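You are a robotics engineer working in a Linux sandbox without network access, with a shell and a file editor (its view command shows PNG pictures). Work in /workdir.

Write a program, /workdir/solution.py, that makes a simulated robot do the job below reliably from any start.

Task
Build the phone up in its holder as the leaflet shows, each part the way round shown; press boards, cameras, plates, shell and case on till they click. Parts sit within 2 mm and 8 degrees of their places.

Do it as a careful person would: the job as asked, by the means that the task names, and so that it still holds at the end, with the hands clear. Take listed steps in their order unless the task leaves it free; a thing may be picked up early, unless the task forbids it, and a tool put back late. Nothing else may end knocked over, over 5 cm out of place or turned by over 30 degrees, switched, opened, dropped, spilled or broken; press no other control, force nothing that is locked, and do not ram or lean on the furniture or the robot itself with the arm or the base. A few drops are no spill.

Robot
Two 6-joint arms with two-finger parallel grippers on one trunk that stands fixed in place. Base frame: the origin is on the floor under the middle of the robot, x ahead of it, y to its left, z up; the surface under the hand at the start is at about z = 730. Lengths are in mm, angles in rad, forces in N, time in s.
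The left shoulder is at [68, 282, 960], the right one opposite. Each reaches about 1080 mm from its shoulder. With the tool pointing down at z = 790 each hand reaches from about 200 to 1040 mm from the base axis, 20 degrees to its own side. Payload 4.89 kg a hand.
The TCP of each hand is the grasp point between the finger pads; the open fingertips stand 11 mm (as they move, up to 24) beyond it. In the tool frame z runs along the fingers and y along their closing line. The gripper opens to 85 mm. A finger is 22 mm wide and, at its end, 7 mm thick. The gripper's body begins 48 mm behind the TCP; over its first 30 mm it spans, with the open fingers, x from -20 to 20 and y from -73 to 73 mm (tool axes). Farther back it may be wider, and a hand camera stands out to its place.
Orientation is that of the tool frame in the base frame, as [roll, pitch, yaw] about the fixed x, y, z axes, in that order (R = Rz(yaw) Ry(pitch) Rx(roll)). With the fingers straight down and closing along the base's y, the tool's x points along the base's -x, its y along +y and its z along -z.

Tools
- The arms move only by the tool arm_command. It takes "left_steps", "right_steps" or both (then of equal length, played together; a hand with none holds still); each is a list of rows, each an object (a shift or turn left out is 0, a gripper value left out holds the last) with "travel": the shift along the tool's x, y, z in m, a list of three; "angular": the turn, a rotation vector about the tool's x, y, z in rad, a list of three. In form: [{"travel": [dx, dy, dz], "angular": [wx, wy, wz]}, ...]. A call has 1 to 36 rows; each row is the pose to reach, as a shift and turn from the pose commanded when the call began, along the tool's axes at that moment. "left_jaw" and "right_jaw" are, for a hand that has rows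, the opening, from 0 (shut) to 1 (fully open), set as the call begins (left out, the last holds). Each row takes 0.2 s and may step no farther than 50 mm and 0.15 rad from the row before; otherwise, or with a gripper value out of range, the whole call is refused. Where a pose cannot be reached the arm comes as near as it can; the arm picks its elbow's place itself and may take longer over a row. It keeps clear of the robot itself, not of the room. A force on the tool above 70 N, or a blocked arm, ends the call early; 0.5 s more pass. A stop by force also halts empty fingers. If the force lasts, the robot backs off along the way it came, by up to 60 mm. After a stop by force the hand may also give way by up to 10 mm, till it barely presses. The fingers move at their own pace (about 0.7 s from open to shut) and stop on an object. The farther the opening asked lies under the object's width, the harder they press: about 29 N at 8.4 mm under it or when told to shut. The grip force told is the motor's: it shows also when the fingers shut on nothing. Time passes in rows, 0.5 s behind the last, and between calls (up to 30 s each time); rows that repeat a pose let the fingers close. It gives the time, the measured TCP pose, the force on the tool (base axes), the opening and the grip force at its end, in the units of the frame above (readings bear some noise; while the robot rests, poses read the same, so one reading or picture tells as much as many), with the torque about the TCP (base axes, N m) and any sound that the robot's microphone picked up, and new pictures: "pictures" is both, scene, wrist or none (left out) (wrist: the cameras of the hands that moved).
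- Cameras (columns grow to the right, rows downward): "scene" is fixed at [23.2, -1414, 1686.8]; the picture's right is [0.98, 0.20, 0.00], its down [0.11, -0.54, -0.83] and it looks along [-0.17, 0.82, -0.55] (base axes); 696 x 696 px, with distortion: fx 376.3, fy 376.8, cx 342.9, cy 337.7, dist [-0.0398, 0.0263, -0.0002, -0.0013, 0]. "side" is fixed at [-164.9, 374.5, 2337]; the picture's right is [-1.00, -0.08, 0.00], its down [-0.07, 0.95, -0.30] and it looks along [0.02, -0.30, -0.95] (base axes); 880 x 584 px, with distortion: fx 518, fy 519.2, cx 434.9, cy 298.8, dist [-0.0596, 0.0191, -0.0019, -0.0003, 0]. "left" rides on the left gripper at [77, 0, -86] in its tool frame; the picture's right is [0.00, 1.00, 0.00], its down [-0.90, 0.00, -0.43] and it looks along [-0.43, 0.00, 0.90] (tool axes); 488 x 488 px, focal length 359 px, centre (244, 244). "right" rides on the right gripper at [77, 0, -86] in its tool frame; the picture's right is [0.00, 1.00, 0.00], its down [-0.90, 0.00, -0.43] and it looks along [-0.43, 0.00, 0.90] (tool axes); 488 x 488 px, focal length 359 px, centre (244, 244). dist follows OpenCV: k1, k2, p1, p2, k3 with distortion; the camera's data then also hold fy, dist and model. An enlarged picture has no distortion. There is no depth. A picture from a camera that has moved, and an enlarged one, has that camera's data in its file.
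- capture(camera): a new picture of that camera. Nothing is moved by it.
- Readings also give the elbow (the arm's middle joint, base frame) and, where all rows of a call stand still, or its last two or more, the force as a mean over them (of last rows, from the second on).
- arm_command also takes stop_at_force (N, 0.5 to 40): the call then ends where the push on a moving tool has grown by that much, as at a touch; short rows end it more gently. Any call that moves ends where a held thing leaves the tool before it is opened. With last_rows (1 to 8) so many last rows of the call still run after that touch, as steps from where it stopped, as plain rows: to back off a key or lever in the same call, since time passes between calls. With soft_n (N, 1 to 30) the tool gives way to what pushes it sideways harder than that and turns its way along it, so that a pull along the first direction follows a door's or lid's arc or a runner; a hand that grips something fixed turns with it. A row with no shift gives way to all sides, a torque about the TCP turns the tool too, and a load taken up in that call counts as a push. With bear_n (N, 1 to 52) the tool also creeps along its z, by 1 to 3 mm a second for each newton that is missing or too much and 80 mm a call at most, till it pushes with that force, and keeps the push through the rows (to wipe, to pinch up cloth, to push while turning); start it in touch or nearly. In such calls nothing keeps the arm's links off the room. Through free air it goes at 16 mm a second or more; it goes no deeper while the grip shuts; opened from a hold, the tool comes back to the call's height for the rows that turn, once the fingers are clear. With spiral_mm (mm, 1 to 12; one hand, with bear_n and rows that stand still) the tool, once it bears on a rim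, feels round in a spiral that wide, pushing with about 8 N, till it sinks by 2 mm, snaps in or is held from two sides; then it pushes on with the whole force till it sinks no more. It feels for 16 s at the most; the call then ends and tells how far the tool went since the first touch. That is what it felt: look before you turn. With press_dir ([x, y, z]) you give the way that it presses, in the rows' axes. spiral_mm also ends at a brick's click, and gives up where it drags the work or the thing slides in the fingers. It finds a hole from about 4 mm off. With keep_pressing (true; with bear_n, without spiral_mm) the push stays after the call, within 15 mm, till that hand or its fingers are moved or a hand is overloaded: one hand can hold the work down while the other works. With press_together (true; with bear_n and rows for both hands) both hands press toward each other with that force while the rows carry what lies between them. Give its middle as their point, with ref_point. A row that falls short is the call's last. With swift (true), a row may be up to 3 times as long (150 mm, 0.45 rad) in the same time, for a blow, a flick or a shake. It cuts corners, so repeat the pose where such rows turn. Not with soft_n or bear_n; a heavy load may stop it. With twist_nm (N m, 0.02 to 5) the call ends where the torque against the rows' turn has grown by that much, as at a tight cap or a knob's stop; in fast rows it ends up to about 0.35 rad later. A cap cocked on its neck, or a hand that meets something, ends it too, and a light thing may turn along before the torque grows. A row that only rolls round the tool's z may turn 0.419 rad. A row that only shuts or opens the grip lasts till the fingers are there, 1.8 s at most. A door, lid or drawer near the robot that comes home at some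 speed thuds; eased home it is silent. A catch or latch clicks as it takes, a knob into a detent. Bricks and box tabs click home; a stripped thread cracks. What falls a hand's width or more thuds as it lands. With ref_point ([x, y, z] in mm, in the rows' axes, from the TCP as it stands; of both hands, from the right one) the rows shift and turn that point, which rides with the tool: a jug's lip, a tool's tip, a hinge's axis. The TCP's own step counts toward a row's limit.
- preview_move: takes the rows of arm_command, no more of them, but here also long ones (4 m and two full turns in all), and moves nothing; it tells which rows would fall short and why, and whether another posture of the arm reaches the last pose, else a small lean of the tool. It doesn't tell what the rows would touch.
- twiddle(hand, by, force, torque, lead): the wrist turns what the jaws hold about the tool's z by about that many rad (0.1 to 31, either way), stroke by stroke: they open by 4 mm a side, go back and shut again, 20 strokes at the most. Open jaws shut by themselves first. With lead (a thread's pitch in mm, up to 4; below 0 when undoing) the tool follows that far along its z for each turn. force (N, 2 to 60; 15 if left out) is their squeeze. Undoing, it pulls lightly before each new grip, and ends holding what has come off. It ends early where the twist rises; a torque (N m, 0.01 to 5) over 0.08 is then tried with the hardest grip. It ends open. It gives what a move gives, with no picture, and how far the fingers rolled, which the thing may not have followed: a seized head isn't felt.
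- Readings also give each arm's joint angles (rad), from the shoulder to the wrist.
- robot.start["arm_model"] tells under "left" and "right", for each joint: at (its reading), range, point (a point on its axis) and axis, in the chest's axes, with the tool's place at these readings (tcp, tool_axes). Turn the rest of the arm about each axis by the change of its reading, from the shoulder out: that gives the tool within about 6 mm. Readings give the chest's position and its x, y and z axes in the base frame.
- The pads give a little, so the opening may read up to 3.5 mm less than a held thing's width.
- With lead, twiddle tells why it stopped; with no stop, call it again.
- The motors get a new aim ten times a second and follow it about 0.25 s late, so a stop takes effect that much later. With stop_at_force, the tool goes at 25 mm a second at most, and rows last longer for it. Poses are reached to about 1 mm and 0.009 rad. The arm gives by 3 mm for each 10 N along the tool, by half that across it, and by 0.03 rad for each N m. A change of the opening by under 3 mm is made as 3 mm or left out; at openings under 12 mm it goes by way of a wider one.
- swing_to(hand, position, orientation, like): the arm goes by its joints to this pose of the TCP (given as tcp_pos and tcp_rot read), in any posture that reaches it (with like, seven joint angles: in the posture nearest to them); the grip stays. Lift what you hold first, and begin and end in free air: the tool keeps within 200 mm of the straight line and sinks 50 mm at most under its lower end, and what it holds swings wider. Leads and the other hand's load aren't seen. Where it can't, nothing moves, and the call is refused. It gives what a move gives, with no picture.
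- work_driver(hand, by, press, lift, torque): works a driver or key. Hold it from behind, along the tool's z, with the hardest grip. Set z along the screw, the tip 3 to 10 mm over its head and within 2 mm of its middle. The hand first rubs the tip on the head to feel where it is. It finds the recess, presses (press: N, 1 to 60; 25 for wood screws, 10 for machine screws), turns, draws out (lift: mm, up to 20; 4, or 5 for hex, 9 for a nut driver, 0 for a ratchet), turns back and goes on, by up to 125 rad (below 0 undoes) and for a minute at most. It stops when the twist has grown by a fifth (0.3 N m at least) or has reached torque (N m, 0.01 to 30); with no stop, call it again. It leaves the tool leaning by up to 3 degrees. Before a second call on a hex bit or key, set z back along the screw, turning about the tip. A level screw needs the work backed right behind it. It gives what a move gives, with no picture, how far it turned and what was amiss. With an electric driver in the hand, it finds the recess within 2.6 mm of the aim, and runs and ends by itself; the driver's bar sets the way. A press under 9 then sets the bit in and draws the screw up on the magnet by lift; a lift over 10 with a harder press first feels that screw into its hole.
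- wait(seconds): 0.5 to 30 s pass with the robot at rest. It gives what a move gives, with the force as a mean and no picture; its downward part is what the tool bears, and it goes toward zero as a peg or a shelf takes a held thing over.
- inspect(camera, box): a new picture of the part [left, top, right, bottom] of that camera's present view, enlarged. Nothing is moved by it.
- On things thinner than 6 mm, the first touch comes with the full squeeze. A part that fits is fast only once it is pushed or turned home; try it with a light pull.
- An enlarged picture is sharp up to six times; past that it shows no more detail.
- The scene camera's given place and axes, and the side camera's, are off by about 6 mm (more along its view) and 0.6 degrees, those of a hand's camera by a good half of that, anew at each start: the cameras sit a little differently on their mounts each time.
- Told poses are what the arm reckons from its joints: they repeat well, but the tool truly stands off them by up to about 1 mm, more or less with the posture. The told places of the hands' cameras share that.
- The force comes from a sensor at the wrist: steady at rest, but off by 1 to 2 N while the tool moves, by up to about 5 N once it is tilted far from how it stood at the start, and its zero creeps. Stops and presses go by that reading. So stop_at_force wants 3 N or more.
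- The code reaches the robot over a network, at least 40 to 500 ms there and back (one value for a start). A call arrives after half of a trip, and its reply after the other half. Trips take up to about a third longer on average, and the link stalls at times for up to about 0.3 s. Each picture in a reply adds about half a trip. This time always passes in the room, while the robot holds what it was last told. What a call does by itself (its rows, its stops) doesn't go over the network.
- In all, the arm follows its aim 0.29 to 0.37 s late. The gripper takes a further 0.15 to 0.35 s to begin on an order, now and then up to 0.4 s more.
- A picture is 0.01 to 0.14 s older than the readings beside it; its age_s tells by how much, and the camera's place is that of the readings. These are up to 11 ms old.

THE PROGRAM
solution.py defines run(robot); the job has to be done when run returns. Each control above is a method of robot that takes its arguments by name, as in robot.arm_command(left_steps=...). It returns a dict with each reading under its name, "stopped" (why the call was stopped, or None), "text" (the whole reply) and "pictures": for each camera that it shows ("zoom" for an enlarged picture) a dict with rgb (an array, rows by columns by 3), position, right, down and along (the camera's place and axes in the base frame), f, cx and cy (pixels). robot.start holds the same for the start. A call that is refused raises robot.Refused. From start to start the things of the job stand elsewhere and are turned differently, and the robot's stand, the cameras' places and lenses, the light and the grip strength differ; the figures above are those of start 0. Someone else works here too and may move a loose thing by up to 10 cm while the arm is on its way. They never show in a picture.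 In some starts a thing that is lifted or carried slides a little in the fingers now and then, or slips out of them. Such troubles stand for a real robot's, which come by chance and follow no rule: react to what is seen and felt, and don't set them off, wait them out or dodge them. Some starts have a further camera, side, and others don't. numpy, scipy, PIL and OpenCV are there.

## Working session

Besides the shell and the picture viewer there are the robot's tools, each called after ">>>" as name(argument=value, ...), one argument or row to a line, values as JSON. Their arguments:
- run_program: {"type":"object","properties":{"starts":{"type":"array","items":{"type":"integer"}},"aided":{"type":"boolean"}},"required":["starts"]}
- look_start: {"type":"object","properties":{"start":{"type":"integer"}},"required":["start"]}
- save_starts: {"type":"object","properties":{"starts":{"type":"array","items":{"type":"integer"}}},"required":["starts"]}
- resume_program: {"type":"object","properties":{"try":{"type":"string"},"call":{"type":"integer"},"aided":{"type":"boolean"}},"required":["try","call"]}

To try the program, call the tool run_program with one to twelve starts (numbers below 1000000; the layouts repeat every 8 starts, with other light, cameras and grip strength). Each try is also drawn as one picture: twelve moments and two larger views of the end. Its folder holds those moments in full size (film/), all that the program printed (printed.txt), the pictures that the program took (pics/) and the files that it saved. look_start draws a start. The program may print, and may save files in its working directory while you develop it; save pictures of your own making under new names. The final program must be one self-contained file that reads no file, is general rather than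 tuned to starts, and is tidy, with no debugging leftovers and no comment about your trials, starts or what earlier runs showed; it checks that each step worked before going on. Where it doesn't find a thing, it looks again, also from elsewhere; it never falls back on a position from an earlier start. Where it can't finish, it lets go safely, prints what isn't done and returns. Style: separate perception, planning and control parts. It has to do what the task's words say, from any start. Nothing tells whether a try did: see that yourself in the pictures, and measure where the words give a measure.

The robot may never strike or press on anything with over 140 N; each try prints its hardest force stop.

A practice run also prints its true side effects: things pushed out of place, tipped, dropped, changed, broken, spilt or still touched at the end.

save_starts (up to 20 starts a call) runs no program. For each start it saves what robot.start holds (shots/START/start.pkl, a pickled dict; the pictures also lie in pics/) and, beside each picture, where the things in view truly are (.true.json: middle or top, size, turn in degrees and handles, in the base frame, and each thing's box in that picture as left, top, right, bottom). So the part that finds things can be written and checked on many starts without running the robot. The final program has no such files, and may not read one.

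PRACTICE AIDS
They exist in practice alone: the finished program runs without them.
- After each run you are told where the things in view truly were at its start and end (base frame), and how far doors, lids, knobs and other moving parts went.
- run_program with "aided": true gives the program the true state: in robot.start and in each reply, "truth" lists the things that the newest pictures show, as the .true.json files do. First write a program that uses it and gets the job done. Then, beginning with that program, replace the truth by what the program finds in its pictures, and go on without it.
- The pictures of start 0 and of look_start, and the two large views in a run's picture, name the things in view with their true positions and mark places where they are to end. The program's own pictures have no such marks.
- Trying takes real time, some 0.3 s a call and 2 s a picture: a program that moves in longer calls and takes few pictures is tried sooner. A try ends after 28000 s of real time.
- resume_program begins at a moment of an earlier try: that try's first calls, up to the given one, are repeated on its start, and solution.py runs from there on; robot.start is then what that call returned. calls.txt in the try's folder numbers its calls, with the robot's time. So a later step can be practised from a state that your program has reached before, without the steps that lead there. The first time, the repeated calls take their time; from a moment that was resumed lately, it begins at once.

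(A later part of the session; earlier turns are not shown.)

View /workdir/pics/a.png

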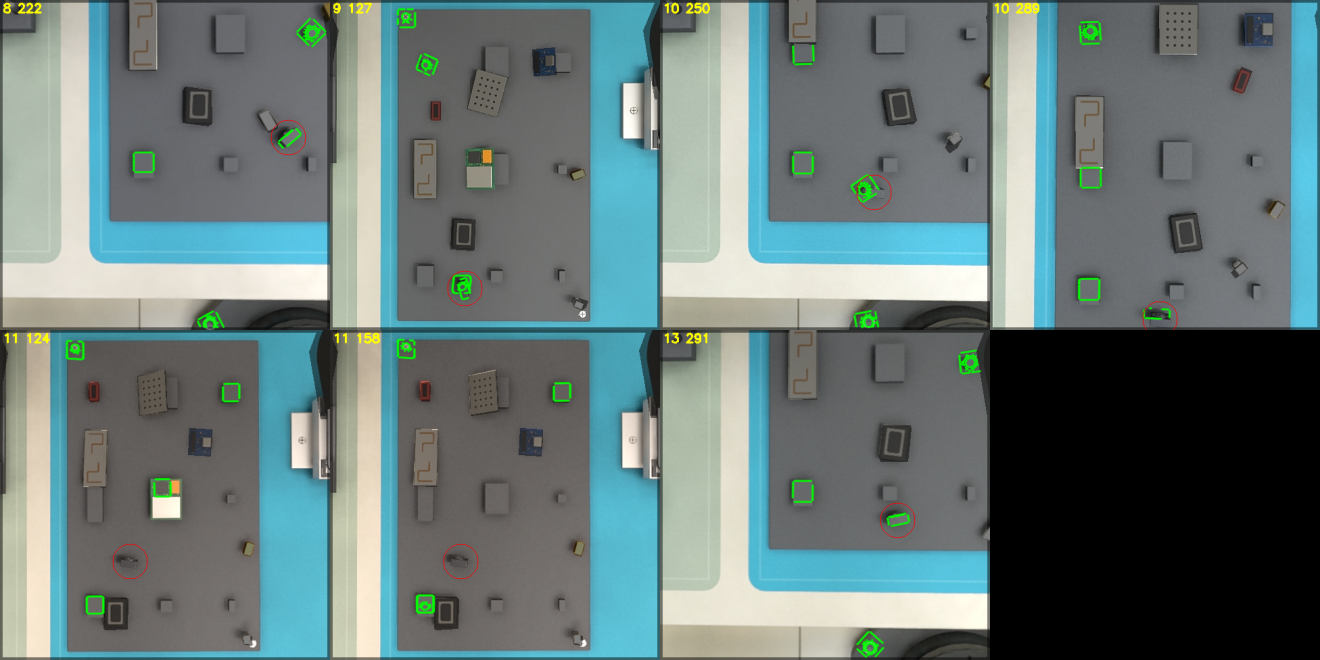

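```bash
cd /workdir && cmp solution.py dev/final_043.py && echo same && wc -l dev/src/* && cat dev/src/25_finding.py
```

```text
same
  105 dev/src/00_geometry.py
  168 dev/src/10_models.py
  459 dev/src/20_perception.py
  196 dev/src/25_finding.py
  419 dev/src/30_planning.py
  218 dev/src/40_control.py
  455 dev/src/50_job.py
 2020 total
# ======================================================================================
# Perception: finding the things of the job
# ======================================================================================

def overturned(part):
    """The other lies in which a part may come to rest; the large ones don't fall far enough to turn over."""
    return LIES[1:] if part.tumbles else LIES[1:2] if SHAPES[part.name].radius < 30 else []


def scan(shape, view, z, rests, headings, cell_mm, count):
    """The best matches anywhere in a picture from above: scores and poses, with the middle at height z."""
    middle = view.ground(view.centre, z)
    step = max(1, round(cell_mm * view.scale(middle)))
    reach = len(view.rgb) // (2 * step)
    guesses = [centred(shape, turn(EZ, a) @ rest, middle) for rest in rests for a in headings]
    maps = np.array([match_map(shape, view.unhidden(), T, reach, step) for T in guesses])
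    grid = np.stack(np.meshgrid(*[np.arange(-reach, reach + 1)] * 2), -1).reshape(-1, 2) * step + view.centre
    best, found = maps.max(0) * pick_pixels(view.clear, grid).reshape(maps.shape[1:]), []
    for _ in range(count):
        v, u = np.unravel_index(best.argmax(), best.shape)
        point = view.ground(view.centre + (np.array([u, v]) - reach) * step, z)
        found.append((best[v, u], centred(shape, guesses[maps[:, v, u].argmax()], point)))
        cv2.circle(best, (int(u), int(v)), int(max(shape.radius, 8) / cell_mm), -9, -1)
    return found


def stiffness(T, frame, shifts, turns):
    """A prior at T that allows these deviations (mm and rad) along the axes of frame."""
    R = np.kron(np.eye(2), frame[:3, :3].T @ T[:3, :3])
    return T, R.T @ np.diag(1 / np.square(np.r_[shifts, turns])) @ R


def refine_flat(name, views, T):
    """The pose of a large level thing that lies at about T and at that height."""
    prior = stiffness(T, np.eye(4), (50, 50, 0.1), (1e-3, 1e-3, 1))
    return levelled(refine(SHAPES[name], views, T, (12, 8, 5, 3), prior).pose)


def find_flat(name, view, z, headings, cell_mm):
    """A large level thing at about height z, from one picture from above."""
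    shape = SHAPES[name]
    score, T = scan(shape, view, z + shape.middle[2], [np.eye(4)], headings, cell_mm, 1)[0]
    return score, refine_flat(name, [view], T)


def distant_shape(part):
    return SHAPES.get(part.name + ' from afar', SHAPES[part.name])


def glimpse(shape, view, T):
    """A part's pose from one distant picture, which tells little of its height."""
    reaches = (4, 3, 2) if shape.radius < 30 else (9, 6, 4, 2)
    sighting = refine(shape, [view], T, reaches, stiffness(T, np.eye(4), (20, 20, 3), (0.15, 0.15, 1))).framed()
    shown = view.clear[shape.paint(view, sighting.pose) > 0]
    return sighting._replace(edges=sighting.edges * shown.sum() / max(shown.size, 1))


def search(part, view, z, any_lie=True):
    """Where the part may lie in a picture from above, the likeliest first."""
    shape, sightings = distant_shape(part), []
    cell = np.clip(shape.radius / 14, 1.1, 3.5)
    headings = np.arange(0, 2 * np.pi / part.ways - 0.01, rad(15 if shape.radius < 30 else 7.5))
    spots = scan(shape, view, z + shape.middle[2], [np.eye(4)], headings, cell, 6)
    if any_lie and overturned(part):
        spots += scan(shape, view, z + shape.middle[2], overturned(part)[:3], headings, cell, 4)
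    for _, T in spots:
        guesses = leanings(shape, T, rad([-5, 0, 5]), rad([24] if shape.radius < 30 else [8, 25]))
        matches = best_matches(shape, view, guesses, 3 * cell, cell / 2)[:3]
        sightings.append(max((glimpse(shape, view, G) for _, G in matches), key=Sighting.merit))
    return sorted(sightings, key=Sighting.merit, reverse=True)


def sort_out(parts, view, z, known):
    """Poses for as many of the parts as a picture from above shows; known holds where they were last seen."""
    found = {}

    def claim(part, sighting):
        shape = SHAPES[part.name]
        if part not in found and view.shows(apply(sighting.pose, shape.middle)) and sighting.score() > 0.85:
            found[part] = sighting.pose
            view.hide(apply(sighting.pose, shape.corners))

    parts = sorted(parts, key=lambda part: -SHAPES[part.name].radius)
    for part in parts:
        if part in known:
            sighting = glimpse(distant_shape(part), view, known[part])
            if sighting.markings > 0.3 or sighting.edges > 0.85:
                claim(part, sighting)
    for part in parts:
        if part not in found and SHAPES[part.name].radius > 12:
            claim(part, search(part, view, z, any_lie=False)[0])
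    rivals = [(part, sighting) for part in parts if part not in found for sighting in search(part, view, z)]
    for rival in sorted(rivals, key=lambda rival: -rival[1].merit()):
        claim(*rival)
    return found


def measure(part, views, T, doubt):
    """The part's pose from close views, in any lie; where lies look alike, the one nearest to T.

    What else speaks against a pose, doubt(pose), is taken off its score.
    """
    shape = SHAPES[part.name]
    middle = apply(T, shape.middle)
    best, worth = None, -np.inf
    for turns, lie in product(([0], np.arange(1, 12 // part.ways) * np.pi / 6), [np.eye(4)] + overturned(part)):
        if worth > 1.15 or any(turns) and best.score() - doubt(best.pose) > 1.2:
            break
        rest = centred(shape, levelled(T, part.tumbles) @ lie, middle)
        guesses = leanings(shape, rest, turns, rad([20] if any(turns) else [14, 27, 42]))
        free = stereo_fit(shape, views, [T] * (not best) + guesses, 3 if best else 5).framed()
        flat = centred(shape, levelled(free.pose), apply(free.pose, shape.middle))
        level = refine(shape, views, flat, prior=stiffness(flat, np.eye(4), (9, 9, 9), (1e-4, 1e-4, 1))).framed()
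        fit = level if level.score() - doubt(level.pose) > free.score() - doubt(free.pose) - 0.06 else free
        if fit.merit() - doubt(fit.pose) > worth + 0.03:
            best, worth = fit, fit.merit() - doubt(fit.pose)
    return best


def in_place(part, views, T):
    """How well close views bear out that the part lies level at T, or a little proud of it."""
    shape = SHAPES[part.name]
    pixels = [best_shift(shape, view, T @ shift(z=0.7), 1.6, 0.2)[1] for view in views]
    starts = [centred(shape, T, meeting_point(views, pixels)[0]), T, T @ shift(z=1.5)]
    prior = stiffness(T, T, (2 if part is SIM else 0.6, 0.6, 1.5), (0.015, 0.08 if part is SIM else 0.015, 0.03))
    return max((refine(shape, views, G, (9, 6, 4, 2), prior) for G in starts), key=Sighting.score)


def slot_filled(view, mouth):
    """Whether the SIM slot, with its middle at mouth, is closed: an open one is darker than the wall around it."""
    def brightness(span):
        lines = (apply(mouth, [(0, y, z) for y in span]) for z in np.arange(-2.4, 2.5, 0.2))
        return np.array([np.median(pick_pixels(view.channels[..., 0], view.project(line))) for line in lines])

    slot, wall = brightness(np.arange(-5, 5.1)), brightness(np.arange(-19, -9.9))
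    return np.convolve(slot / np.maximum(wall, 1), np.ones(7) / 7, 'valid').min() > 0.6


def find_fingers(view, tips, opening):
    """How far the fingertips stand beside the tip frame, along its x and y, from a picture of them."""
    shape = Shape([mark(side * (opening / 2 + offset), 20, width, 40, 0, colour) for side in (1, -1)
                   for offset, width, colour in ((0.82, 1.65, DARK), (4.22, 5.15, GREY))])
    front = pose((PAD_HALF_WIDTH, 0, 0), np.c_[-EY, -EZ, EX])
    fits = []
    for x in np.arange(-2, 2.1, 0.8):
        for y in np.arange(-2, 2.1, 0.8):
            T = tips @ shift(x, y) @ front
            fits.append(refine(shape, [view], T, (7, 4, 2), stiffness(T, tips, (2, 2, 0.01), (0.01, 0.01, 0.01))))
    best = max(fits, key=lambda fit: fit.edges)
    return (inv(tips) @ best.pose @ inv(front))[:2, 3] if best.edges > 0.5 else np.zeros(2)


def follow(part, view, T, tool):
    """The pose of a part that lies at about T, from the picture taken just before gripping it."""
    shape = SHAPES[part.name]
    near = best_matches(shape, view, [T], 5, 0.4)[0][1]
    prior = stiffness(T, tool, (5, 5, 0.15), (0.02, 0.02, 0.1))
    return refine(shape, [view], near, (10, 6, 4, 3), prior)


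def as_gripped(part, view, T, tool):
    """A sighting of a part just gripped at about T, and a copy of its shape with the edges as seen there."""
    shape = SHAPES[part.name]
    starts = [shift(*(x * tool[:3, 0])) @ T for x in (0, -0.8, 0.8)] + [best_matches(shape, view, [T], 2, 0.2)[0][1]]
    prior = stiffness(T, tool, (1.5, 1, 0.3), (0.02, 0.03, 0.02))
    sighting = max((refine(shape, [view], G, (10, 6, 4, 3), prior) for G in starts), key=Sighting.score)
    for angle in rad([-22, -11, 11, 22]):
        G = centred(shape, turn(tool[:3, 0], angle) @ T, apply(sighting.pose, shape.middle))
        rolled = refine(shape, [view], G, (10, 6, 4, 3), stiffness(G, tool, (1.5, 1, 0.6), (0.15, 0.03, 0.02)))
        sighting = rolled if rolled.edges > sighting.edges + 0.1 else sighting
    index = shape.outline(view, sighting.pose)[2]
    points, found, _, weight = trace(shape, view, sighting.pose, 4)
    seen = apply(view.inverse @ sighting.pose, points)
    seen[:, :2] = (found - view.centre) / view.f * seen[:, 2:]
    imprint, clear = copy.copy(shape), weight > 0.7
    kept = index[clear]
    imprint.edges, imprint.owner, imprint.fillet = shape.edges[kept], shape.owner[kept], shape.fillet[kept]
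    imprint.up = sighting.pose[2, :3]
    imprint.edges[:, 0] += (apply(inv(sighting.pose) @ view.pose, seen) - points)[clear]
    return sighting, imprint


def in_hand(imprint, view, T, tool):
    """The pose of a held part that was last known at T; it may have slid or swivelled between the pads."""
    still = refine(imprint, [view], T, (6, 4, 3), stiffness(T, tool, (1, 1, 0.3), (0.02, 0.03, 0.02)))
    if still.edges > 0.8:
        return still._replace(pose=T)
    middle = apply(T, imprint.middle)
    guesses = [centred(imprint, turn(tool[:3, 1], a) @ T, middle - d * EZ)
               for a in rad([0, -7, 7, -15, 15, -25, 25]) for d in (0, 1.5, 3, 6)]
    prior = stiffness(T, tool, (2, 1, 3), (0.02, 0.2, 0.02))
    matches = best_matches(imprint, view, guesses, 8, np.clip(imprint.radius / 40, 0.3, 1))[:4]
    slid = max((refine(imprint, [view], G, (10, 6, 4, 3, 2), prior) for _, G in matches), key=Sighting.score)
    return slid if slid.edges > still.edges + 0.12 else still._replace(pose=T)
```

```bash
cd /workdir && cat dev/t_dark.py dev/t_dark2.py && grep -n "def " dev/src/50_job.py
```

```text
from lib import *
import re
def cases(starts=(8,9,10,11,12,13),name='large camera'):
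    out=[]
    for s in starts:
        r=f'044_start{s}'; D=pickle.load(open(rundir(r)+'/dev.pkl','rb')); log=open(rundir(r)+'/printed.txt').read()
        c0=int(re.search(r'== main board \(call (\d+)',log).group(1))
        T=[e for e in D['rec'] if e['part']==name and e['kind']=='measure' and e['calls'][-1]<=c0][-1]['out']
        mid=apply(T,SHAPES[name].middle)
        end=min([e['calls'][0] for e in D['rec'] if e['part']==name and e['kind']=='gripped' and e['calls'][0]>c0 and distance(SHAPES[name],e['out'],T)<4]+[800])
        for c,(P,tcp) in D['looked'].items():
            if c0<c<end:
                f=picfile(r,c); j=json.load(open(f[:-4]+'.json'))
                if j['f']>800: continue
                j['rgb']=np.array(Image.open(f).convert('RGB')); v=View(j,P,np.eye(4))
                for finger in (tcp@shift(z=finger_length(85))@hand_solids(83))[:4]: v.hide(apply(finger,CUBE))
                if v.shows(mid): out.append((s,c,v,T,D['states'][c0]['left']))
    return out
if __name__=='__main__':
    ims=[]; seen={}
    for s,c,v,T,st in cases():
        seen[s]=seen.get(s,0)+1
        if seen[s]>4: continue
        u,w=v.project(apply(T,SHAPES['large camera'].middle)).astype(int); a=np.pad(v.rgb,((40,40),(40,40),(0,0)))[w:w+80,u:u+80][::-1,::-1].astype(float)
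        a=(np.clip(a/130,0,1)*255).astype(np.uint8)
        res=search(PN['large camera'],v,st['chassis'][2,3]+TRAY+4); k=[i for i,x in enumerate(res) if distance(SHAPES['large camera'],x.pose,T)<9]
        g=glimpse(SHAPES['large camera'],v,T)
        print(s,c,'rank',k,'true %.2f/%.2f/%.2f/%.2f m %.2f'%(*g[1:],g.merit()),'top',' '.join('%.2f'%x.merit() for x in res[:4]))
        ims.append(label(cv2.resize(a,(150,150),interpolation=cv2.INTER_CUBIC),f'{s} {c}'))
    sheet(ims,7,'a')
from t_dark import *
part=PN['large camera']; shape=SHAPES[part.name]; ims=[]; seen={}
for s,c,v,T,st in cases():
    if v.f<700: continue
    seen[s]=seen.get(s,0)+1
    if seen[s]>2: continue
    D=pickle.load(open(rundir(f'044_start{s}')+'/dev.pkl','rb'))['states']; st=D[min(k for k in D if 'main board' in D[k]['fitted'])]['left']
    for n,P in st['loose'].items():
        if n!=part.name:
            for S in P@part_solids(PN[n]): v.hide(apply(S,CUBE))
    res=search(part,v,st['chassis'][2,3]+TRAY+4); k=[i for i,x in enumerate(res) if distance(shape,x.pose,T)<9]; g=glimpse(shape,v,T)
    print(s,c,'rank',k,'true %.2f/%.2f/%.2f/%.2f m %.2f'%(*g[1:],g.merit()),'top',' '.join('%.2f%s'%(x.merit(),'u' if face_up(x.pose) else '') for x in res[:5]))
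    im=overlay(v,[(shape,x.pose) for x in res[:4]],rot=False); cv2.circle(im,tuple(v.project(apply(T,shape.middle)).astype(int).tolist()),26,(255,0,0),1)
    ims.append(label(im[::-1,::-1],f'{s} {c}'))
sheet(ims[:8],4,'a',330)
19:    def __init__(self, robot, side, fitted):
29:    def travel(self, target, jaw=None):
32:    def park(self):
38:    def withdraw(self):
45:    def view(self, point, yaw, pitch, away, radius=None):
61:    def mask(view, solids):
65:    def close_views(self, part, T):
82:    def find_chassis(self):
100:    def gauge_fingers(self):
113:    def find_tray(self):
127:    def get_bearings(self):
132:    def survey(self):
144:    def examine(self, part, T):
166:    def guesses(self, part):
188:    def locate(self, part):
210:    def pick(self, part, T, grasp):
232:    def close_on(self, part, T, grasp):
255:    def check_hold(self, part, held):
268:    def set_down(self, part, held, width, goal):
280:    def feed_slot(self, part, held, goal):
287:        def feed(target, force):
309:    def let_go(self, width):
316:    def draw(self, part, T, drag):
324:    def move(self, part, T, plan):
348:    def press(self, part, heard):
359:        def touch():
381:    def push_in(self, part):
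396:    def fit(self, part):
432:def assemble(workers):
446:def run(robot):
```

```bash
cd /workdir && sed -n 1,210p dev/src/50_job.py && sed -n 392,455p dev/src/50_job.py
```

```text
# ======================================================================================
# The job
# ======================================================================================

TABLE_HEIGHT = 730.0
CLICK_FORCES = (22, 31, 40)
LIGHT, FIRM = 1.2, 6.0  # how far under a part's width the jaws go; a firm pinch slips off a plate that is upside down
HANDLINGS, PATIENCE = 24, 1800      # the most handlings and seconds that are spent on one part
PLAUSIBLE, CERTAIN = 0.8, 0.95      # the scores from which a close sighting is believed at a pinch, and at once
VIEW_SPAN = 225.0       # how far to either side of the chassis a hand goes to take a picture
LOOKOUTS = ((560, 0), (560, 200), (560, -200), (400, 0))  # the stretches of table that are searched for the chassis
CALIBRATION_VIEWS = ((0, 25), (0, -10), (60, 0), (-90, 0))
CLOSE_VIEWS = ((0, 27), (0, -10), (60, -10), (0, 55))    # the hand's yaw and pitch, the best first


class Worker:
    """One arm's share of the job."""

    def __init__(self, robot, side, fitted):
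        self.arm, self.fitted = Arm(robot, side), fitted
        self.sign = 1 if side == 'left' else -1
        self.parts = [part for part in PARTS if part.side == side]
        self.home = placed(upright(), (470, 400 * self.sign, TABLE_HEIGHT + 280))
        self.bench = None
        self.imprint = None     # how the part in the hand looked when it was gripped

    # ---- Getting about and looking ----

    def travel(self, target, jaw=None):
        self.arm.travel(target, self.bench.height(SAFE) if self.bench else TABLE_HEIGHT + 100, jaw)

    def park(self):
        try:
            self.travel(self.home, WIDEST)
        except OutOfReach:
            self.arm.unwind(self.home)

    def withdraw(self):
        """Parks the arm if it can be, whatever came before."""
        try:
            self.park()
        except (Trouble, self.arm.robot.Refused) as trouble:
            print(f'Not parked: {trouble}.')

    def view(self, point, yaw, pitch, away, radius=None):
        """A picture of the point with the open hand turned and leant so, in degrees.

        The hand keeps to the middle of the bench, and leans outwards for what lies beside that.
        """
        frame = self.bench.chassis if self.bench else np.eye(4)
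        aside = apply(inv(frame), point)[1]
        roll = turn(EX, np.sign(aside) * np.arcsin(np.clip((abs(aside) - VIEW_SPAN) / away, 0, 0.6)))
        target = viewpoint(point, frame @ roll @ upright(yaw, pitch), away, self.arm.camera)
        tips = target @ self.arm.tips(WIDEST)
        if self.bench and not self.bench.has_room(tips) or not self.arm.reachable(tips):
            raise OutOfReach(f'the {self.arm.side} hand cannot look from there')
        self.travel(target, WIDEST)
        return self.arm.look(point, radius) if radius else self.arm.look()

    @staticmethod
    def mask(view, solids):
        for S in solids:
            view.hide(apply(S, CUBE))

    def close_views(self, part, T):
        """Two views of the part from different sides, or three once a grasp has failed."""
        shape, views = SHAPES[part.name], []
        middle = apply(T, shape.middle)
        for yaw, pitch in CLOSE_VIEWS:
            if len(views) < 2 + bool(self.bench.failed):
                with suppress(OutOfReach):
                    views.append(self.view(middle, yaw * self.sign, pitch, 200 + shape.radius / 2, shape.radius + 11))
        for view in views:
            if part is SIM and self.bench.in_slot(T):
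                view.hide(apply(self.bench.chassis, ABOVE_SLOT))
            elif self.bench.over_chassis(middle):
                view.rim = self.bench.height(RIBS)
        return views

    # ---- Learning the bench ----

    def find_chassis(self):
        """Finds the empty chassis, and by it how the camera sits on its mount."""
        arm = self.arm
        for x, y in LOOKOUTS:
            view = self.view(np.array([x, y, TABLE_HEIGHT]), 0, 25, 380)
            score, chassis = find_flat('chassis from afar', view, TABLE_HEIGHT - MAT, rad(np.arange(0, 360, 8)), 3)
            if score < 1:
                continue
            self.bench = Bench(arm.side, chassis, self.fitted, arm.reachable)
            middle = apply(chassis, (0, 0, FLOOR))
            views = [self.view(middle, yaw * self.sign, pitch, 200, 72) for yaw, pitch in CALIBRATION_VIEWS]
            mount, chassis, quality = calibrate(views, chassis)
            if quality > 0.75:
                arm.mount, self.bench.chassis = mount, chassis
                return
            self.bench = None
        raise Trouble('no empty chassis is to be seen')

    def gauge_fingers(self):
        """Learns where the fingertips stand, by touching the floor of the chassis and by looking at them."""
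        arm = self.arm
        floor = self.bench.chassis @ shift(0, -10, FLOOR) @ upright() @ inv(arm.tips(0))
        self.travel(shift(z=8) @ floor, 0)
        if not arm.feel(shift(z=-6) @ floor):
            raise Trouble('the floor of the chassis is not where it was seen')
        arm.go(shift(z=-1.2) @ arm.aim)
        arm.stretch[2] += arm.tcp[2, 3] - floor[2, 3]
        self.travel(shift(z=8) @ floor, 16)
        tips = arm.tcp @ arm.tips(arm.opening)
        arm.stretch[:2] += find_fingers(arm.look(apply(tips, (PAD_HALF_WIDTH, 0, -5)), 18), tips, arm.opening)

    def find_tray(self):
        """Finds the tray on this arm's side, and measures it by two of its corners."""
        bench = self.bench
        headings = heading(bench.chassis) + rad(np.arange(-30, 31, 3))
        x, y = SHAPES['tray'].size[:2] / 2 - 12
        for ahead, yaw in ((-40, 0), (-90, 20), (10, -20)):
            view = self.view(apply(bench.chassis, (ahead, 190 * self.sign, TRAY)), yaw, 25, 420)
            score, tray = find_flat('tray', view, bench.height(TRAY), headings, 4)
            if score >= 1:
                views = [self.view(apply(tray, (end * x, -self.sign * y, 0)), 0, 25, 200, 36) for end in (1, -1)]
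                bench.tray = refine_flat('tray', views, tray)
                return
        raise Trouble(f'the {self.arm.side} tray is not to be seen')

    def get_bearings(self):
        self.find_chassis()
        self.gauge_fingers()
        self.find_tray()

    def survey(self):
        """Looks over the tray and notes where its parts lie now."""
        bench = self.bench
        view = self.view(bench.tray[:3, 3], 0, 25, 400, 142)
        self.mask(view, bench.blocks(HOLDER_BLOCKS + CHASSIS_BLOCKS))
        waiting = [part for part in self.parts if part not in self.fitted]
        elsewhere = {part: T for part, T in bench.loose.items() if not view.shows(T[:3, 3])}
        waiting = [part for part in waiting if part not in elsewhere]
        found = sort_out(waiting, view, bench.height(TRAY + 4), bench.loose)
        found = {part: best_way_round(part, T, bench.loose.get(part, bench.chassis)) for part, T in found.items()}
        bench.loose = {**elsewhere, **found}

    def examine(self, part, T):
        """How well close views bear out that the part lies at about T, and its pose there."""
        bench, shape = self.bench, SHAPES[part.name]
        for _ in range(2):
            views = self.close_views(part, T) if bench.in_bounds(T[:3, 3]) else []
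            if len(views) < 2:
                return 0, T
            sighting = measure(part, views, T, partial(bench.doubt, part))
            if np.allclose(T, bench.delivery(part)):
                seated = in_place(part, views, T)
                square = part.tumbles or part is SIM or abs(askew(sighting.pose, T)) < rad(6)
                agreed = square and sighting.score() > PLAUSIBLE and distance(shape, sighting.pose, seated.pose) < 2
                beaten = part is not SIM and face_up(sighting.pose) and sighting.merit() > seated.merit() + 0.22
                shows = seated.markings > 0.2 and seated.score() > PLAUSIBLE and not beaten
                if (agreed or shows) and bench.delivered(part, seated.pose):
                    return np.inf, seated.pose
            moved = distance(shape, sighting.pose, T)
            T = bench.rested(part, sighting.pose)
            if sighting.score() < 0.6 or moved < 9:
                break
        return sighting.score(), T

    def guesses(self, part):
        """Poses at which the part may lie: where it was last, then what pictures from round about suggest."""
        bench = self.bench
        last = bench.loose.get(part)
        if last is not None:
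            yield last
        centre = (bench.stand(part) if last is None else last)[:3, 3]
        spots = [apply(bench.chassis, (x, y * self.sign, TRAY + 4)) for x in (-140, 40) for y in (-60, 90, 240)]
        spots = [np.r_[centre[:2], bench.height(TRAY + 4)], apply(bench.chassis, (0, 0, FLOOR + 4))] + spots
        for yaw, enough in ((0, 0.85), (40 * self.sign, 0.7)):
            for spot in sorted(spots, key=lambda spot: norm(spot[:2] - centre[:2])):
                try:
                    view = self.view(spot, yaw, 25, 340, 115)
                except OutOfReach:
                    continue
                for other in bench.loose.keys() - {part}:
                    self.mask(view, bench.loose[other] @ part_solids(other))
                if spot[2] < bench.height(0):
                    self.mask(view, bench.blocks(HOLDER_BLOCKS + CHASSIS_BLOCKS))
                sightings = [seen for seen in search(part, view, spot[2]) if bench.in_bounds(seen.pose[:3, 3])]
                yield from (seen.pose for seen in sightings[:3] if seen.score() > enough)

    def locate(self, part):
        """The part's pose: the first that close views leave in no doubt, or else the likeliest."""
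        bench, tried, likeliest, certainty = self.bench, [], None, 0.5
        last = bench.loose.get(part, bench.chassis)
        for guess in self.guesses(part):
            if any(bench.is_at(guess, other, 3, 9, 15) for other in tried):
                continue
            tried.append(guess)
            score, T = self.examine(part, guess)
            belief = score - bench.doubt(part, T) - 0.1 * (not face_up(T))
            if score > PLAUSIBLE and belief > certainty:
                likeliest, certainty = T, belief
            if certainty >= max(CERTAIN - 0.012 * (len(tried) - 1), 0.6):
                break
        if likeliest is None:
            raise Lost(f'the {part.name} is not to be found')
        bench.sighted.append((part, likeliest))
        bench.loose[part] = best_way_round(part, likeliest, last)
        return bench.loose[part]

    # ---- Handling a part ----

    def pick(self, part, T, grasp):
        arm.go(shift(*(-6 * inwards)) @ arm.aim, step=3)
        mouth = chassis @ shift(WALL, part.seat[1], part.seat[2] + part.height / 2)
        return left < 1 and slot_filled(self.view(mouth[:3, 3], 0, -30, 200, 24), mouth)

    def fit(self, part):
        """Brings the part to its place and makes it fast."""
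        bench, heard, presses, draws = self.bench, self.arm.clicks, 0, 0
        self.survey()
        deadline = self.arm.time + PATIENCE
        for count in takewhile(lambda _: self.arm.time < deadline, range(HANDLINGS)):
            try:
                T = self.locate(part)
                if bench.delivered(part, T) and (presses < 2 or part is SIM):
                    presses += 1
                    if self.push_in(part) if part is SIM else self.press(part, heard):
                        del bench.loose[part]
                        self.fitted.append(part)
                        return
                    continue
                plan = bench.plan(part, T, 0.6 * count)
                if (not plan or plan.grasp.pinch) and draws < 4 and (drag := bench.way_home(part, T)):
                    presses, draws = min(presses, 1), draws + 1
                    self.draw(part, T, drag)
                elif plan:
                    presses = draws = 0
                    self.move(part, T, plan)
                elif drag := bench.way_out(part, T, count % 3):
                    presses = 0
                    self.draw(part, T, drag)
                else:
                    raise Trouble(f'there is no way to get at the {part.name}')
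            except Lost:
                raise
            except Trouble as trouble:
                print(f'Trying again: {trouble}.')
                if isinstance(trouble, OutOfReach):
                    self.park()
        raise Trouble(f'the {part.name} could not be fitted')


def assemble(workers):
    """Fits the parts in their order; one arm works while the other is parked."""
    workers['right'].get_bearings()
    workers['right'].park()
    busy = workers['left']
    busy.get_bearings()
    for part in PARTS:
        if workers[part.side] is not busy:
            busy.park()
            busy = workers[part.side]
        busy.fit(part)
    busy.park()


def run(robot):
    fitted = []
    workers = {side: Worker(robot, side, fitted) for side in ('left', 'right')}
    try:
        assemble(workers)
    except (Trouble, robot.Refused, ValueError) as trouble:
        missing = ', '.join(part.name for part in PARTS if part not in fitted)
        print(f'Stopped: {trouble}. Not done: {missing or "nothing"}.')
        for worker in workers.values():
            worker.withdraw()
```

```bash
cd /workdir && cat dev/src/10_models.py
```

```text
# ======================================================================================
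# Models
# ======================================================================================
# A thing's frame has its origin under its middle. For a phone part the right way round it is
# parallel to the chassis's frame: y towards the camera end, x away from the SIM slot, z up.

Prism = namedtuple('Prism', 'x y sx sy z0 z1 colour corner fillet traced face', defaults=(0.0, 0.0, True, None))
Prism.__doc__ = """An upright prism on a rounded rectangle; with z0 == z1, a mark on top of one.

With a face (one of the LIES) it is given in that turned frame, and shows only while that frame is upright.
"""

LIES = [turn(axis, quarters * np.pi / 2) for axis, quarters in ((EX, 0), (EX, 2), (EX, 1), (EY, 1), (EX, 3), (EY, 3))]

BLACK, DARK, GREY, LIGHT_GREY = (48, 48, 48), (66, 66, 67), (125, 125, 125), (185, 185, 185)
SILVER, WHITE = (165, 160, 150), (200, 196, 186)
GREEN, BLUE, NAVY, RED = (42, 88, 58), (44, 70, 118), (64, 84, 128), (162, 52, 46)
ORANGE, COPPER, GOLD, YELLOW, PINK = (200, 116, 37), (180, 115, 50), (200, 157, 55), (195, 143, 32), (208, 88, 140)


def mark(x, y, sx, sy, z, colour, corner=0.0):
    return Prism(x, y, sx, sy, z, z, colour, corner)


def underside(x, y, sx, sy, colour):
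    return Prism(x, -y, sx, sy, 0.0, 0.0, colour, face=LIES[1])


def disc(x, y, diameter, z0, z1, colour):
    return Prism(x, y, diameter, diameter, z0, z1, colour, diameter / 2)


def block(x, y, sx, sy, z0, z1, colour, inset=0.0):
    """A box whose sides lie in the shade, so that only the outline of its top shows well."""
    shaded = tuple(0.6 * c for c in colour)
    return [Prism(x, y, sx, sy, z0, z1, shaded, traced=False), mark(x, y, sx - inset, sy - inset, z1, colour)]


def stout_block(sx, sy, sz, colour, inset):
    """As block, for a box that may lie on any of its faces."""
    prisms = block(0, 0, sx, sy, 0, sz, colour)[:1]
    for lie in LIES:
        size, (x, y, z) = np.abs(lie[:3, :3].T) @ (sx, sy, sz), apply(inv(lie), (0, 0, sz / 2))
        prisms.append(mark(x, y, *(size[:2] - inset), z + size[2] / 2, colour)._replace(face=lie))
    return prisms


LOOKS = {
    'main board': [
        *block(0, 0, 34.2, 26.2, 0, 1.0, GREEN),
        *block(10.04, 4.53, 10.1, 11.1, 1.0, 2.2, BLACK),
        *block(10.29, -7.55, 10.5, 7.05, 1.0, 2.7, ORANGE),
        *block(-6.83, 0, 17.2, 22.9, 1.0, 2.7, SILVER),
        underside(0, 0, 34.2, 26.2, GREEN)],
    'large camera': [
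        Prism(0, 0, 13.5, 13.5, 0, 5.9, BLACK, fillet=0.4),
        disc(0, 0, 10.8, 5.9, 6.3, DARK),
        disc(0, 0, 8.75, 6.4, 6.4, (60, 60, 62)),
        disc(0, 0, 6.05, 6.9, 6.9, BLACK)],
    'small camera': [
        Prism(0, 0, 10.1, 10.1, 0, 5.6, GOLD, fillet=0.4),
        disc(0, 0, 7.55, 5.6, 6.0, BLACK)],
    'earpiece': [
        Prism(0, 0, 15.2, 7.2, 0, 5.35, RED, fillet=0.9),
        mark(0, 0, 11.27, 4.04, 5.35, DARK)],
    'vibration motor': [
        *stout_block(13.45, 7.15, 5.05, WHITE, 0.12),
        mark(0, 0, 9.1, 4.9, 5.45, LIGHT_GREY)],
    'vibration motor from afar': stout_block(13.45, 7.15, 5.05, WHITE, 0.12),
    'charging board': [
        *block(0, 0, 22.1, 18.8, 0, 1.0, BLUE),
        *block(0, 6.05, 18.1, 4.04, 1.0, 3.0, BLACK),
        *block(0, -5.36, 8.8, 7.5, 1.0, 4.3, SILVER, 0.8),
        underside(0, 0, 22.1, 18.8, BLUE)],
    'loudspeaker': [
        *stout_block(24.8, 18.8, 5.4, BLACK, 0.4),
        mark(0, 0, 18.1, 12.1, 5.7, SILVER),
        mark(0, 0, 15.06, 9.03, 5.7, DARK, 2)],
    'battery': [
        Prism(0, 0, 50.55, 62.65, 0, 6, SILVER, fillet=1.0),
        mark(0, 24.96, 46, 8, 6, ORANGE)],
    'board shield': block(0, 0, 34.1, 26.1, 0, 1.0, SILVER) + [underside(0, 0, 34.1, 26.1, SILVER)] + [
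        disc(5.515 * i, 5.02 * j, 1.95, 1.0, 1.0, BLACK) for i in (-2, -1, 0, 1, 2) for j in (-1.5, -0.5, 0.5, 1.5)],
    'antenna plate': block(0, 0, 49, 18.8, 0, 1.0, WHITE) + [underside(0, 0, 49, 18.8, WHITE)] + [
        mark(s * x, s * y, sx, sy, 1.0, COPPER) for s in (1, -1)
        for x, y, sx, sy in ((21.1, 0, 1.4, 12), (16.55, -6, 9.1, 1.4), (12, -1.5, 1.4, 9), (8, 3, 8, 1.4))],
    'rear shell': [
        Prism(0, 0, 57.2, 128.4, 0, 5.6, NAVY, 8, 0.8),
        mark(18.48, 47.65, 14.9, 29.84, 5.6, BLACK, 6)],
    'SIM carrier': [
        *block(0, 0, 22.9, 14.3, 0, 1.8, DARK),
        mark(-10.4, 0, 2.1, 14.3, 1.8, SILVER),
        mark(2.04, 0, 12.14, 8.95, 1.8, PINK),
        underside(0, 0, 22.9, 14.3, DARK),
        underside(-10.4, 0, 2.1, 14.3, SILVER)],
    'bumper case': [
        Prism(0, 0, 61, 132.2, 0, 10.6, YELLOW, 10, 0.8),
        mark(18.3, 47.1, 16, 30.5, 10.6, BLACK)],
    'chassis': [
        Prism(0, 0, 57.2, 128.4, 3.0, 3.0, GREY, 8, traced=False),
        mark(18.66, 54.29, 2.4, 7.0, 2.9, GOLD),
        mark(18.66, 40.35, 2.2, 6.0, 2.9, GOLD),
        mark(18.66, 29.61, 6.0, 2.0, 2.9, GOLD),
        mark(0.0, 57.61, 8.0, 2.0, 2.9, GOLD),
        mark(-14.04, 20.07, 10.0, 4.0, 2.9, GOLD),
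        mark(12.04, -50.88, 7.0, 3.0, 2.9, GOLD),
        mark(-13.04, -50.88, 12.0, 3.0, 2.9, GOLD),
        mark(0.0, -11.04, 40.0, 50.0, 3.0, BLACK, 2),
        Prism(-7.1, 38.94, 34.8, 26.8, 5.5, 5.5, DARK, traced=False),
        mark(4.0, 38.94, 3.15, 14.15, 5.5, GOLD)],
    'chassis from afar': [
        mark(0, 0, 57.2, 128.4, 5, GREY, 8),
        mark(0.0, -11.04, 40.0, 50.0, 3.0, BLACK, 2),
        mark(-7.1, 38.94, 36, 28, 5.5, DARK)],
    'tray': [mark(0, 0, 265, 165, 0, DARK)],
}


@dataclass(frozen=True)
class Part:
    name: str
    side: str           # the arm that handles it, and the tray that it comes on
    stand: tuple        # its pedestal, in the tray's frame
    seat: tuple         # its place, in the chassis's frame
    height: float       # of its highest point
    guide: float        # how far the walls around that place rise above it
    ways: int           # how many headings look the same
    thumb: tuple        # where the shut fingers press on it: x and y from its middle, and their pitch
    clicks: bool
    tumbles: bool = False   # stout enough to rest on a side


PARTS = [
    Part('main board', 'left', (-2.5, -2.5), (-7.1, 38.94, 5.45), 2.7, 4.2, 1, (0, 0, 0), True),
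    Part('large camera', 'left', (-92.5, -2.5), (18.66, 54.29, 3), 6.95, 3.0, 4, (5, 1, 0), True, True),
    Part('small camera', 'left', (-2.5, -57.5), (18.66, 40.35, 3), 6.65, 3.0, 4, (5, -2.5, 0), True, True),
    Part('vibration motor', 'left', (-92.5, -57.5), (18.66, 29.6, 3), 5.45, 3.0, 2, (5, -4, 0), False, True),
    Part('earpiece', 'left', (87.5, 57.5), (0, 57.6, 3), 5.35, 3.0, 2, (-4, 4, 0), False, True),
    Part('charging board', 'left', (87.5, -57.5), (-13.04, -50.88, 3), 4.35, 4.4, 1, (0, -1, -25), True),
    Part('loudspeaker', 'left', (-92.5, 57.5), (12.04, -50.88, 3), 5.6, 3.0, 2, (-4, 0, 0), False, True),
    Part('battery', 'right', (97.5, 32.5), (0, -7.7, 3), 6.0, 3.0, 1, (0, 0, 0), False),
    Part('board shield', 'left', (87.5, -2.5), (-7.1, 38.94, 9.1), 1.0, 1.0, 2, (0, 0, 0), True),
    Part('antenna plate', 'left', (-2.5, 57.5), (0, -50.88, 9.1), 1.0, 1.0, 2, (0, 0, 0), True),
    Part('rear shell', 'right', (-92.5, -2.5), (0, 0, 6.0), 5.6, 1.0, 1, (0, 0, 0), True),
    Part('SIM carrier', 'right', (97.5, -52.5), (-17.1, 38.94, 2.55), 1.8, 0.0, 1, (0, 0, 0), False),
    Part('bumper case', 'right', (2.5, -2.5), (0, 0, 2.7), 10.6, 1.0, 1, (0, 0, 0), True),
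]

SIM = PARTS[-2]

# Heights in the chassis's frame.
MAT, TRAY, PEDESTAL, FLOOR, RIBS, SAFE = -20.0, -17.0, -10.0, 3.0, 6.2, 26.0
PEDESTAL_SHARE = 0.75
CLEARING = (-135.0, -95.0)  # places along x on the free stretch of mat in front of the holder

WIDEST, PAD_HALF_WIDTH, PAD_THICKNESS = 85.0, 11.0, 7.0
WALL, SLOT_ENTRY = -28.6, 14.7    # the wall with the SIM slot; how far the carrier sticks out when it is let go
ABOVE_SLOT = box_corners((WALL, -64, 4.6), (-WALL, 64, 11.6))

# What stands in the fingers' way at the holder: x from, to, y from, to, top.
HOLDER_BLOCKS = [(-24, 24, -70, 70, 0), (-23.5, 23.5, -89, 89, -14)] + [
    (*x, *y, 2.1) for x in ((-34, -15), (15, 34)) for y in ((-70, -50), (50, 70))]
CHASSIS_BLOCKS = [(-28.6, 28.6, -64.3, 64.3, FLOOR), (-28.6, 28.6, 23.7, 64.3, 7.4), (-28.6, 28.6, -64.3, -39.1, 7.4),
                  (-28.6, -25.4, -40, 24, 7.4), (25.4, 28.6, -40, 24, 7.4)] + [
    (*x, *y, 10.1) for x in ((-25.5, -20), (6, 11.3)) for y in ((24.5, 30), (47, 53.5))] + [
    (*sorted((s * x0, s * x1)), *y, 10.1) for s in (1, -1) for x0, x1, y in (
        (24.7, 25.8, (-56, -46)), (15, 22, (-41.4, -40.3)), (15, 22, (-61.5, -60.4)))]
```

```bash
cd /workdir/dev && time python3 t_dark.py 2>&1 | tail -30; grep -n "def \|^class " src/30_planning.py src/20_perception.py
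```

```text
8 148 rank [] true 0.80/0.73/0.83/0.79 m 0.67 top 0.94 0.89 0.75 0.71
8 182 rank [] true 0.80/0.71/0.84/0.78 m 0.67 top 0.99 0.95 0.83 0.79
8 222 rank [2] true 0.90/0.86/0.82/0.89 m 0.74 top 0.93 0.90 0.69 0.68
9 127 rank [0, 4] true 0.88/0.88/0.90/0.83 m 0.79 top 0.97 0.94 0.90 0.86
9 183 rank [1, 3] true 0.86/0.80/0.92/0.81 m 0.78 top 1.00 0.94 0.84 0.79
10 154 rank [] true 0.71/0.52/0.87/0.75 m 0.62 top 0.84 0.71 0.68 0.63
10 210 rank [1, 4] true 0.67/0.53/0.87/0.73 m 0.58 top 0.97 0.89 0.82 0.73
10 250 rank [1] true 0.68/0.61/0.82/0.65 m 0.56 top 0.88 0.69 0.64 0.60
10 289 rank [4] true 0.72/0.68/0.81/0.76 m 0.58 top 0.76 0.73 0.67 0.67
11 124 rank [] true 0.79/0.67/0.96/0.82 m 0.75 top 0.90 0.86 0.74 0.68
11 158 rank [] true 0.74/0.62/0.94/0.74 m 0.69 top 0.94 0.89 0.86 0.76
11 190 rank [] true 0.83/0.00/0.90/0.62 m 0.75 top 0.80 0.70 0.67 0.51
11 501 rank [] true 0.86/0.00/0.89/0.72 m 0.77 top 0.80 0.71 0.58 0.55
12 127 rank [] true 0.78/0.65/0.88/0.83 m 0.69 top 0.95 0.70 0.68 0.63
12 161 rank [] true 0.78/0.66/0.87/0.84 m 0.68 top 0.95 0.85 0.82 0.80
13 187 rank [] true 0.50/0.38/0.93/0.42 m 0.46 top 0.76 0.69 0.64 0.63
13 243 rank [] true 0.55/0.52/0.91/0.47 m 0.50 top 0.86 0.75 0.73 0.70
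13 291 rank [4] true 0.72/0.89/0.91/0.65 m 0.65 top 0.91 0.76 0.75 0.71
src/30_planning.py:21:def finger_length(opening):
src/30_planning.py:26:def upright(yaw=0.0, pitch=0.0):
src/30_planning.py:31:def viewpoint(point, orientation, away, camera):
src/30_planning.py:37:def solid(x0, x1, y0, y1, z0, z1):
src/30_planning.py:41:def part_solids(part):
src/30_planning.py:48:def hand_solids(width, slack=0.0):
src/30_planning.py:58:def grown(solids, sideways, upwards):
src/30_planning.py:67:def corners_of(solids):
src/30_planning.py:71:def headroom(moving, fixed, way=EZ, offsets=((0, 0, 0),)):
src/30_planning.py:85:def near(solids, point):
src/30_planning.py:93:def up_axis(T):
src/30_planning.py:99:def best_way_round(part, T, frame):
src/30_planning.py:105:def attitude(tool):
src/30_planning.py:111:def posture_cost(tool):
src/30_planning.py:118:def grasp_families(part, T):
src/30_planning.py:155:def plan_handling(part, T, goals, obstacles, guide, reachable, failed=()):
src/30_planning.py:194:def release_height(tips, width, obstacles, offsets=((0, 0, 0),), margin=0.8):
src/30_planning.py:200:def ways_out(part, T, obstacles):
src/30_planning.py:213:def plan_drag(part, T, obstacles, pulls, spin=0.0):
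src/30_planning.py:231:class Bench:
src/30_planning.py:234:    def __init__(self, side, chassis, fitted, reachable):
src/30_planning.py:241:    def height(self, level):
src/30_planning.py:244:    def seat(self, part):
src/30_planning.py:247:    def stand(self, part):
src/30_planning.py:250:    def pedestal(self, part):
src/30_planning.py:254:    def over_chassis(self, point):
src/30_planning.py:257:    def blocks(self, table):
src/30_planning.py:260:    def supports(self):
src/30_planning.py:268:    def neighbours(self, but):
src/30_planning.py:272:    def surroundings(self):
src/30_planning.py:277:    def obstacles(self, but):
src/30_planning.py:283:    def in_bounds(self, point):
src/30_planning.py:288:    def has_room(self, tips):
src/30_planning.py:292:    def can_lie(self, part, T):
src/30_planning.py:302:    def doubt(self, part, T):
src/30_planning.py:308:    def rested(self, part, T):
src/30_planning.py:321:    def fallen(self, part, T):
src/30_planning.py:326:    def stands(self, part, lie, turning):
src/30_planning.py:346:    def delivery(self, part):
src/30_planning.py:350:    def in_slot(self, T):
src/30_planning.py:356:    def delivered(self, part, T):
src/30_planning.py:359:    def way_home(self, part, T):
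src/30_planning.py:367:    def way_out(self, part, T, skip):
src/30_planning.py:372:    def is_at(self, T, goal, sideways, proud, angle):
src/30_planning.py:376:    def clearings(self, part, lies):
src/30_planning.py:384:    def plan(self, part, T, haste=0.0):
src/30_planning.py:391:        def onward(start):
src/30_planning.py:395:        def aside(goals, fall=0):
src/30_planning.py:399:        def let_topple(angle):
src/20_perception.py:5:def rounded_rectangle(sx, sy, radius):
src/20_perception.py:15:def prism_hull(p):
src/20_perception.py:24:def prism_edges(p, spacing):
src/20_perception.py:31:    def spread(length, least):
src/20_perception.py:57:class Shape:
src/20_perception.py:60:    def __init__(self, prisms):
src/20_perception.py:78:    def paint(self, view, T):
src/20_perception.py:94:    def outline(self, view, T, labels=None):
src/20_perception.py:115:def pick_pixels(image, pixels):
src/20_perception.py:128:def tint(rgb):
src/20_perception.py:135:def told_pose(picture):
src/20_perception.py:140:class View:
src/20_perception.py:143:    def __init__(self, picture, nominal, mount):
src/20_perception.py:158:    def remount(self, mount):
src/20_perception.py:162:    def project(self, points):
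src/20_perception.py:166:    def ray(self, pixel):
src/20_perception.py:169:    def ground(self, pixel, z):
src/20_perception.py:173:    def scale(self, point):
src/20_perception.py:177:    def shows(self, point):
src/20_perception.py:180:    def hide(self, points):
src/20_perception.py:184:    def unhidden(self):
src/20_perception.py:189:    def field(self, step):
src/20_perception.py:201:def tint_agreement(seen, expected):
src/20_perception.py:207:def face_samples(shape, view, labels, count=48):
src/20_perception.py:225:def match_map(shape, view, T, reach, step):
src/20_perception.py:246:def best_shift(shape, view, T, reach_mm, cell_mm):
src/20_perception.py:257:def edge_profiles(view, pixels, normals, reach):
src/20_perception.py:271:def trace(shape, view, T, reach):
src/20_perception.py:292:class Sighting(namedtuple('Sighting', 'pose edges markings colour weakest')):
src/20_perception.py:296:    def score(self):
src/20_perception.py:299:    def framed(self):
src/20_perception.py:303:    def merit(self):
src/20_perception.py:308:def refine(shape, views, T, reaches=(8, 5, 3, 2), prior=None):
src/20_perception.py:339:def support(shape, views, poses):
src/20_perception.py:361:def meeting_point(views, pixels):
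src/20_perception.py:368:def centred(shape, T, point):
src/20_perception.py:373:def distance(shape, A, B):
src/20_perception.py:378:def best_matches(shape, view, guesses, reach_mm, cell_mm):
src/20_perception.py:388:def leanings(shape, T, turns, tilts):
src/20_perception.py:396:def heading_of(T):
src/20_perception.py:402:def stereo_fit(shape, views, guesses, keep):
src/20_perception.py:406:    def ranked(poses):
src/20_perception.py:428:def calibrate(views, chassis):
src/20_perception.py:439:        def misses(x):
real	0m21.780s
user	0m29.236s
sys	0m2.806s
```

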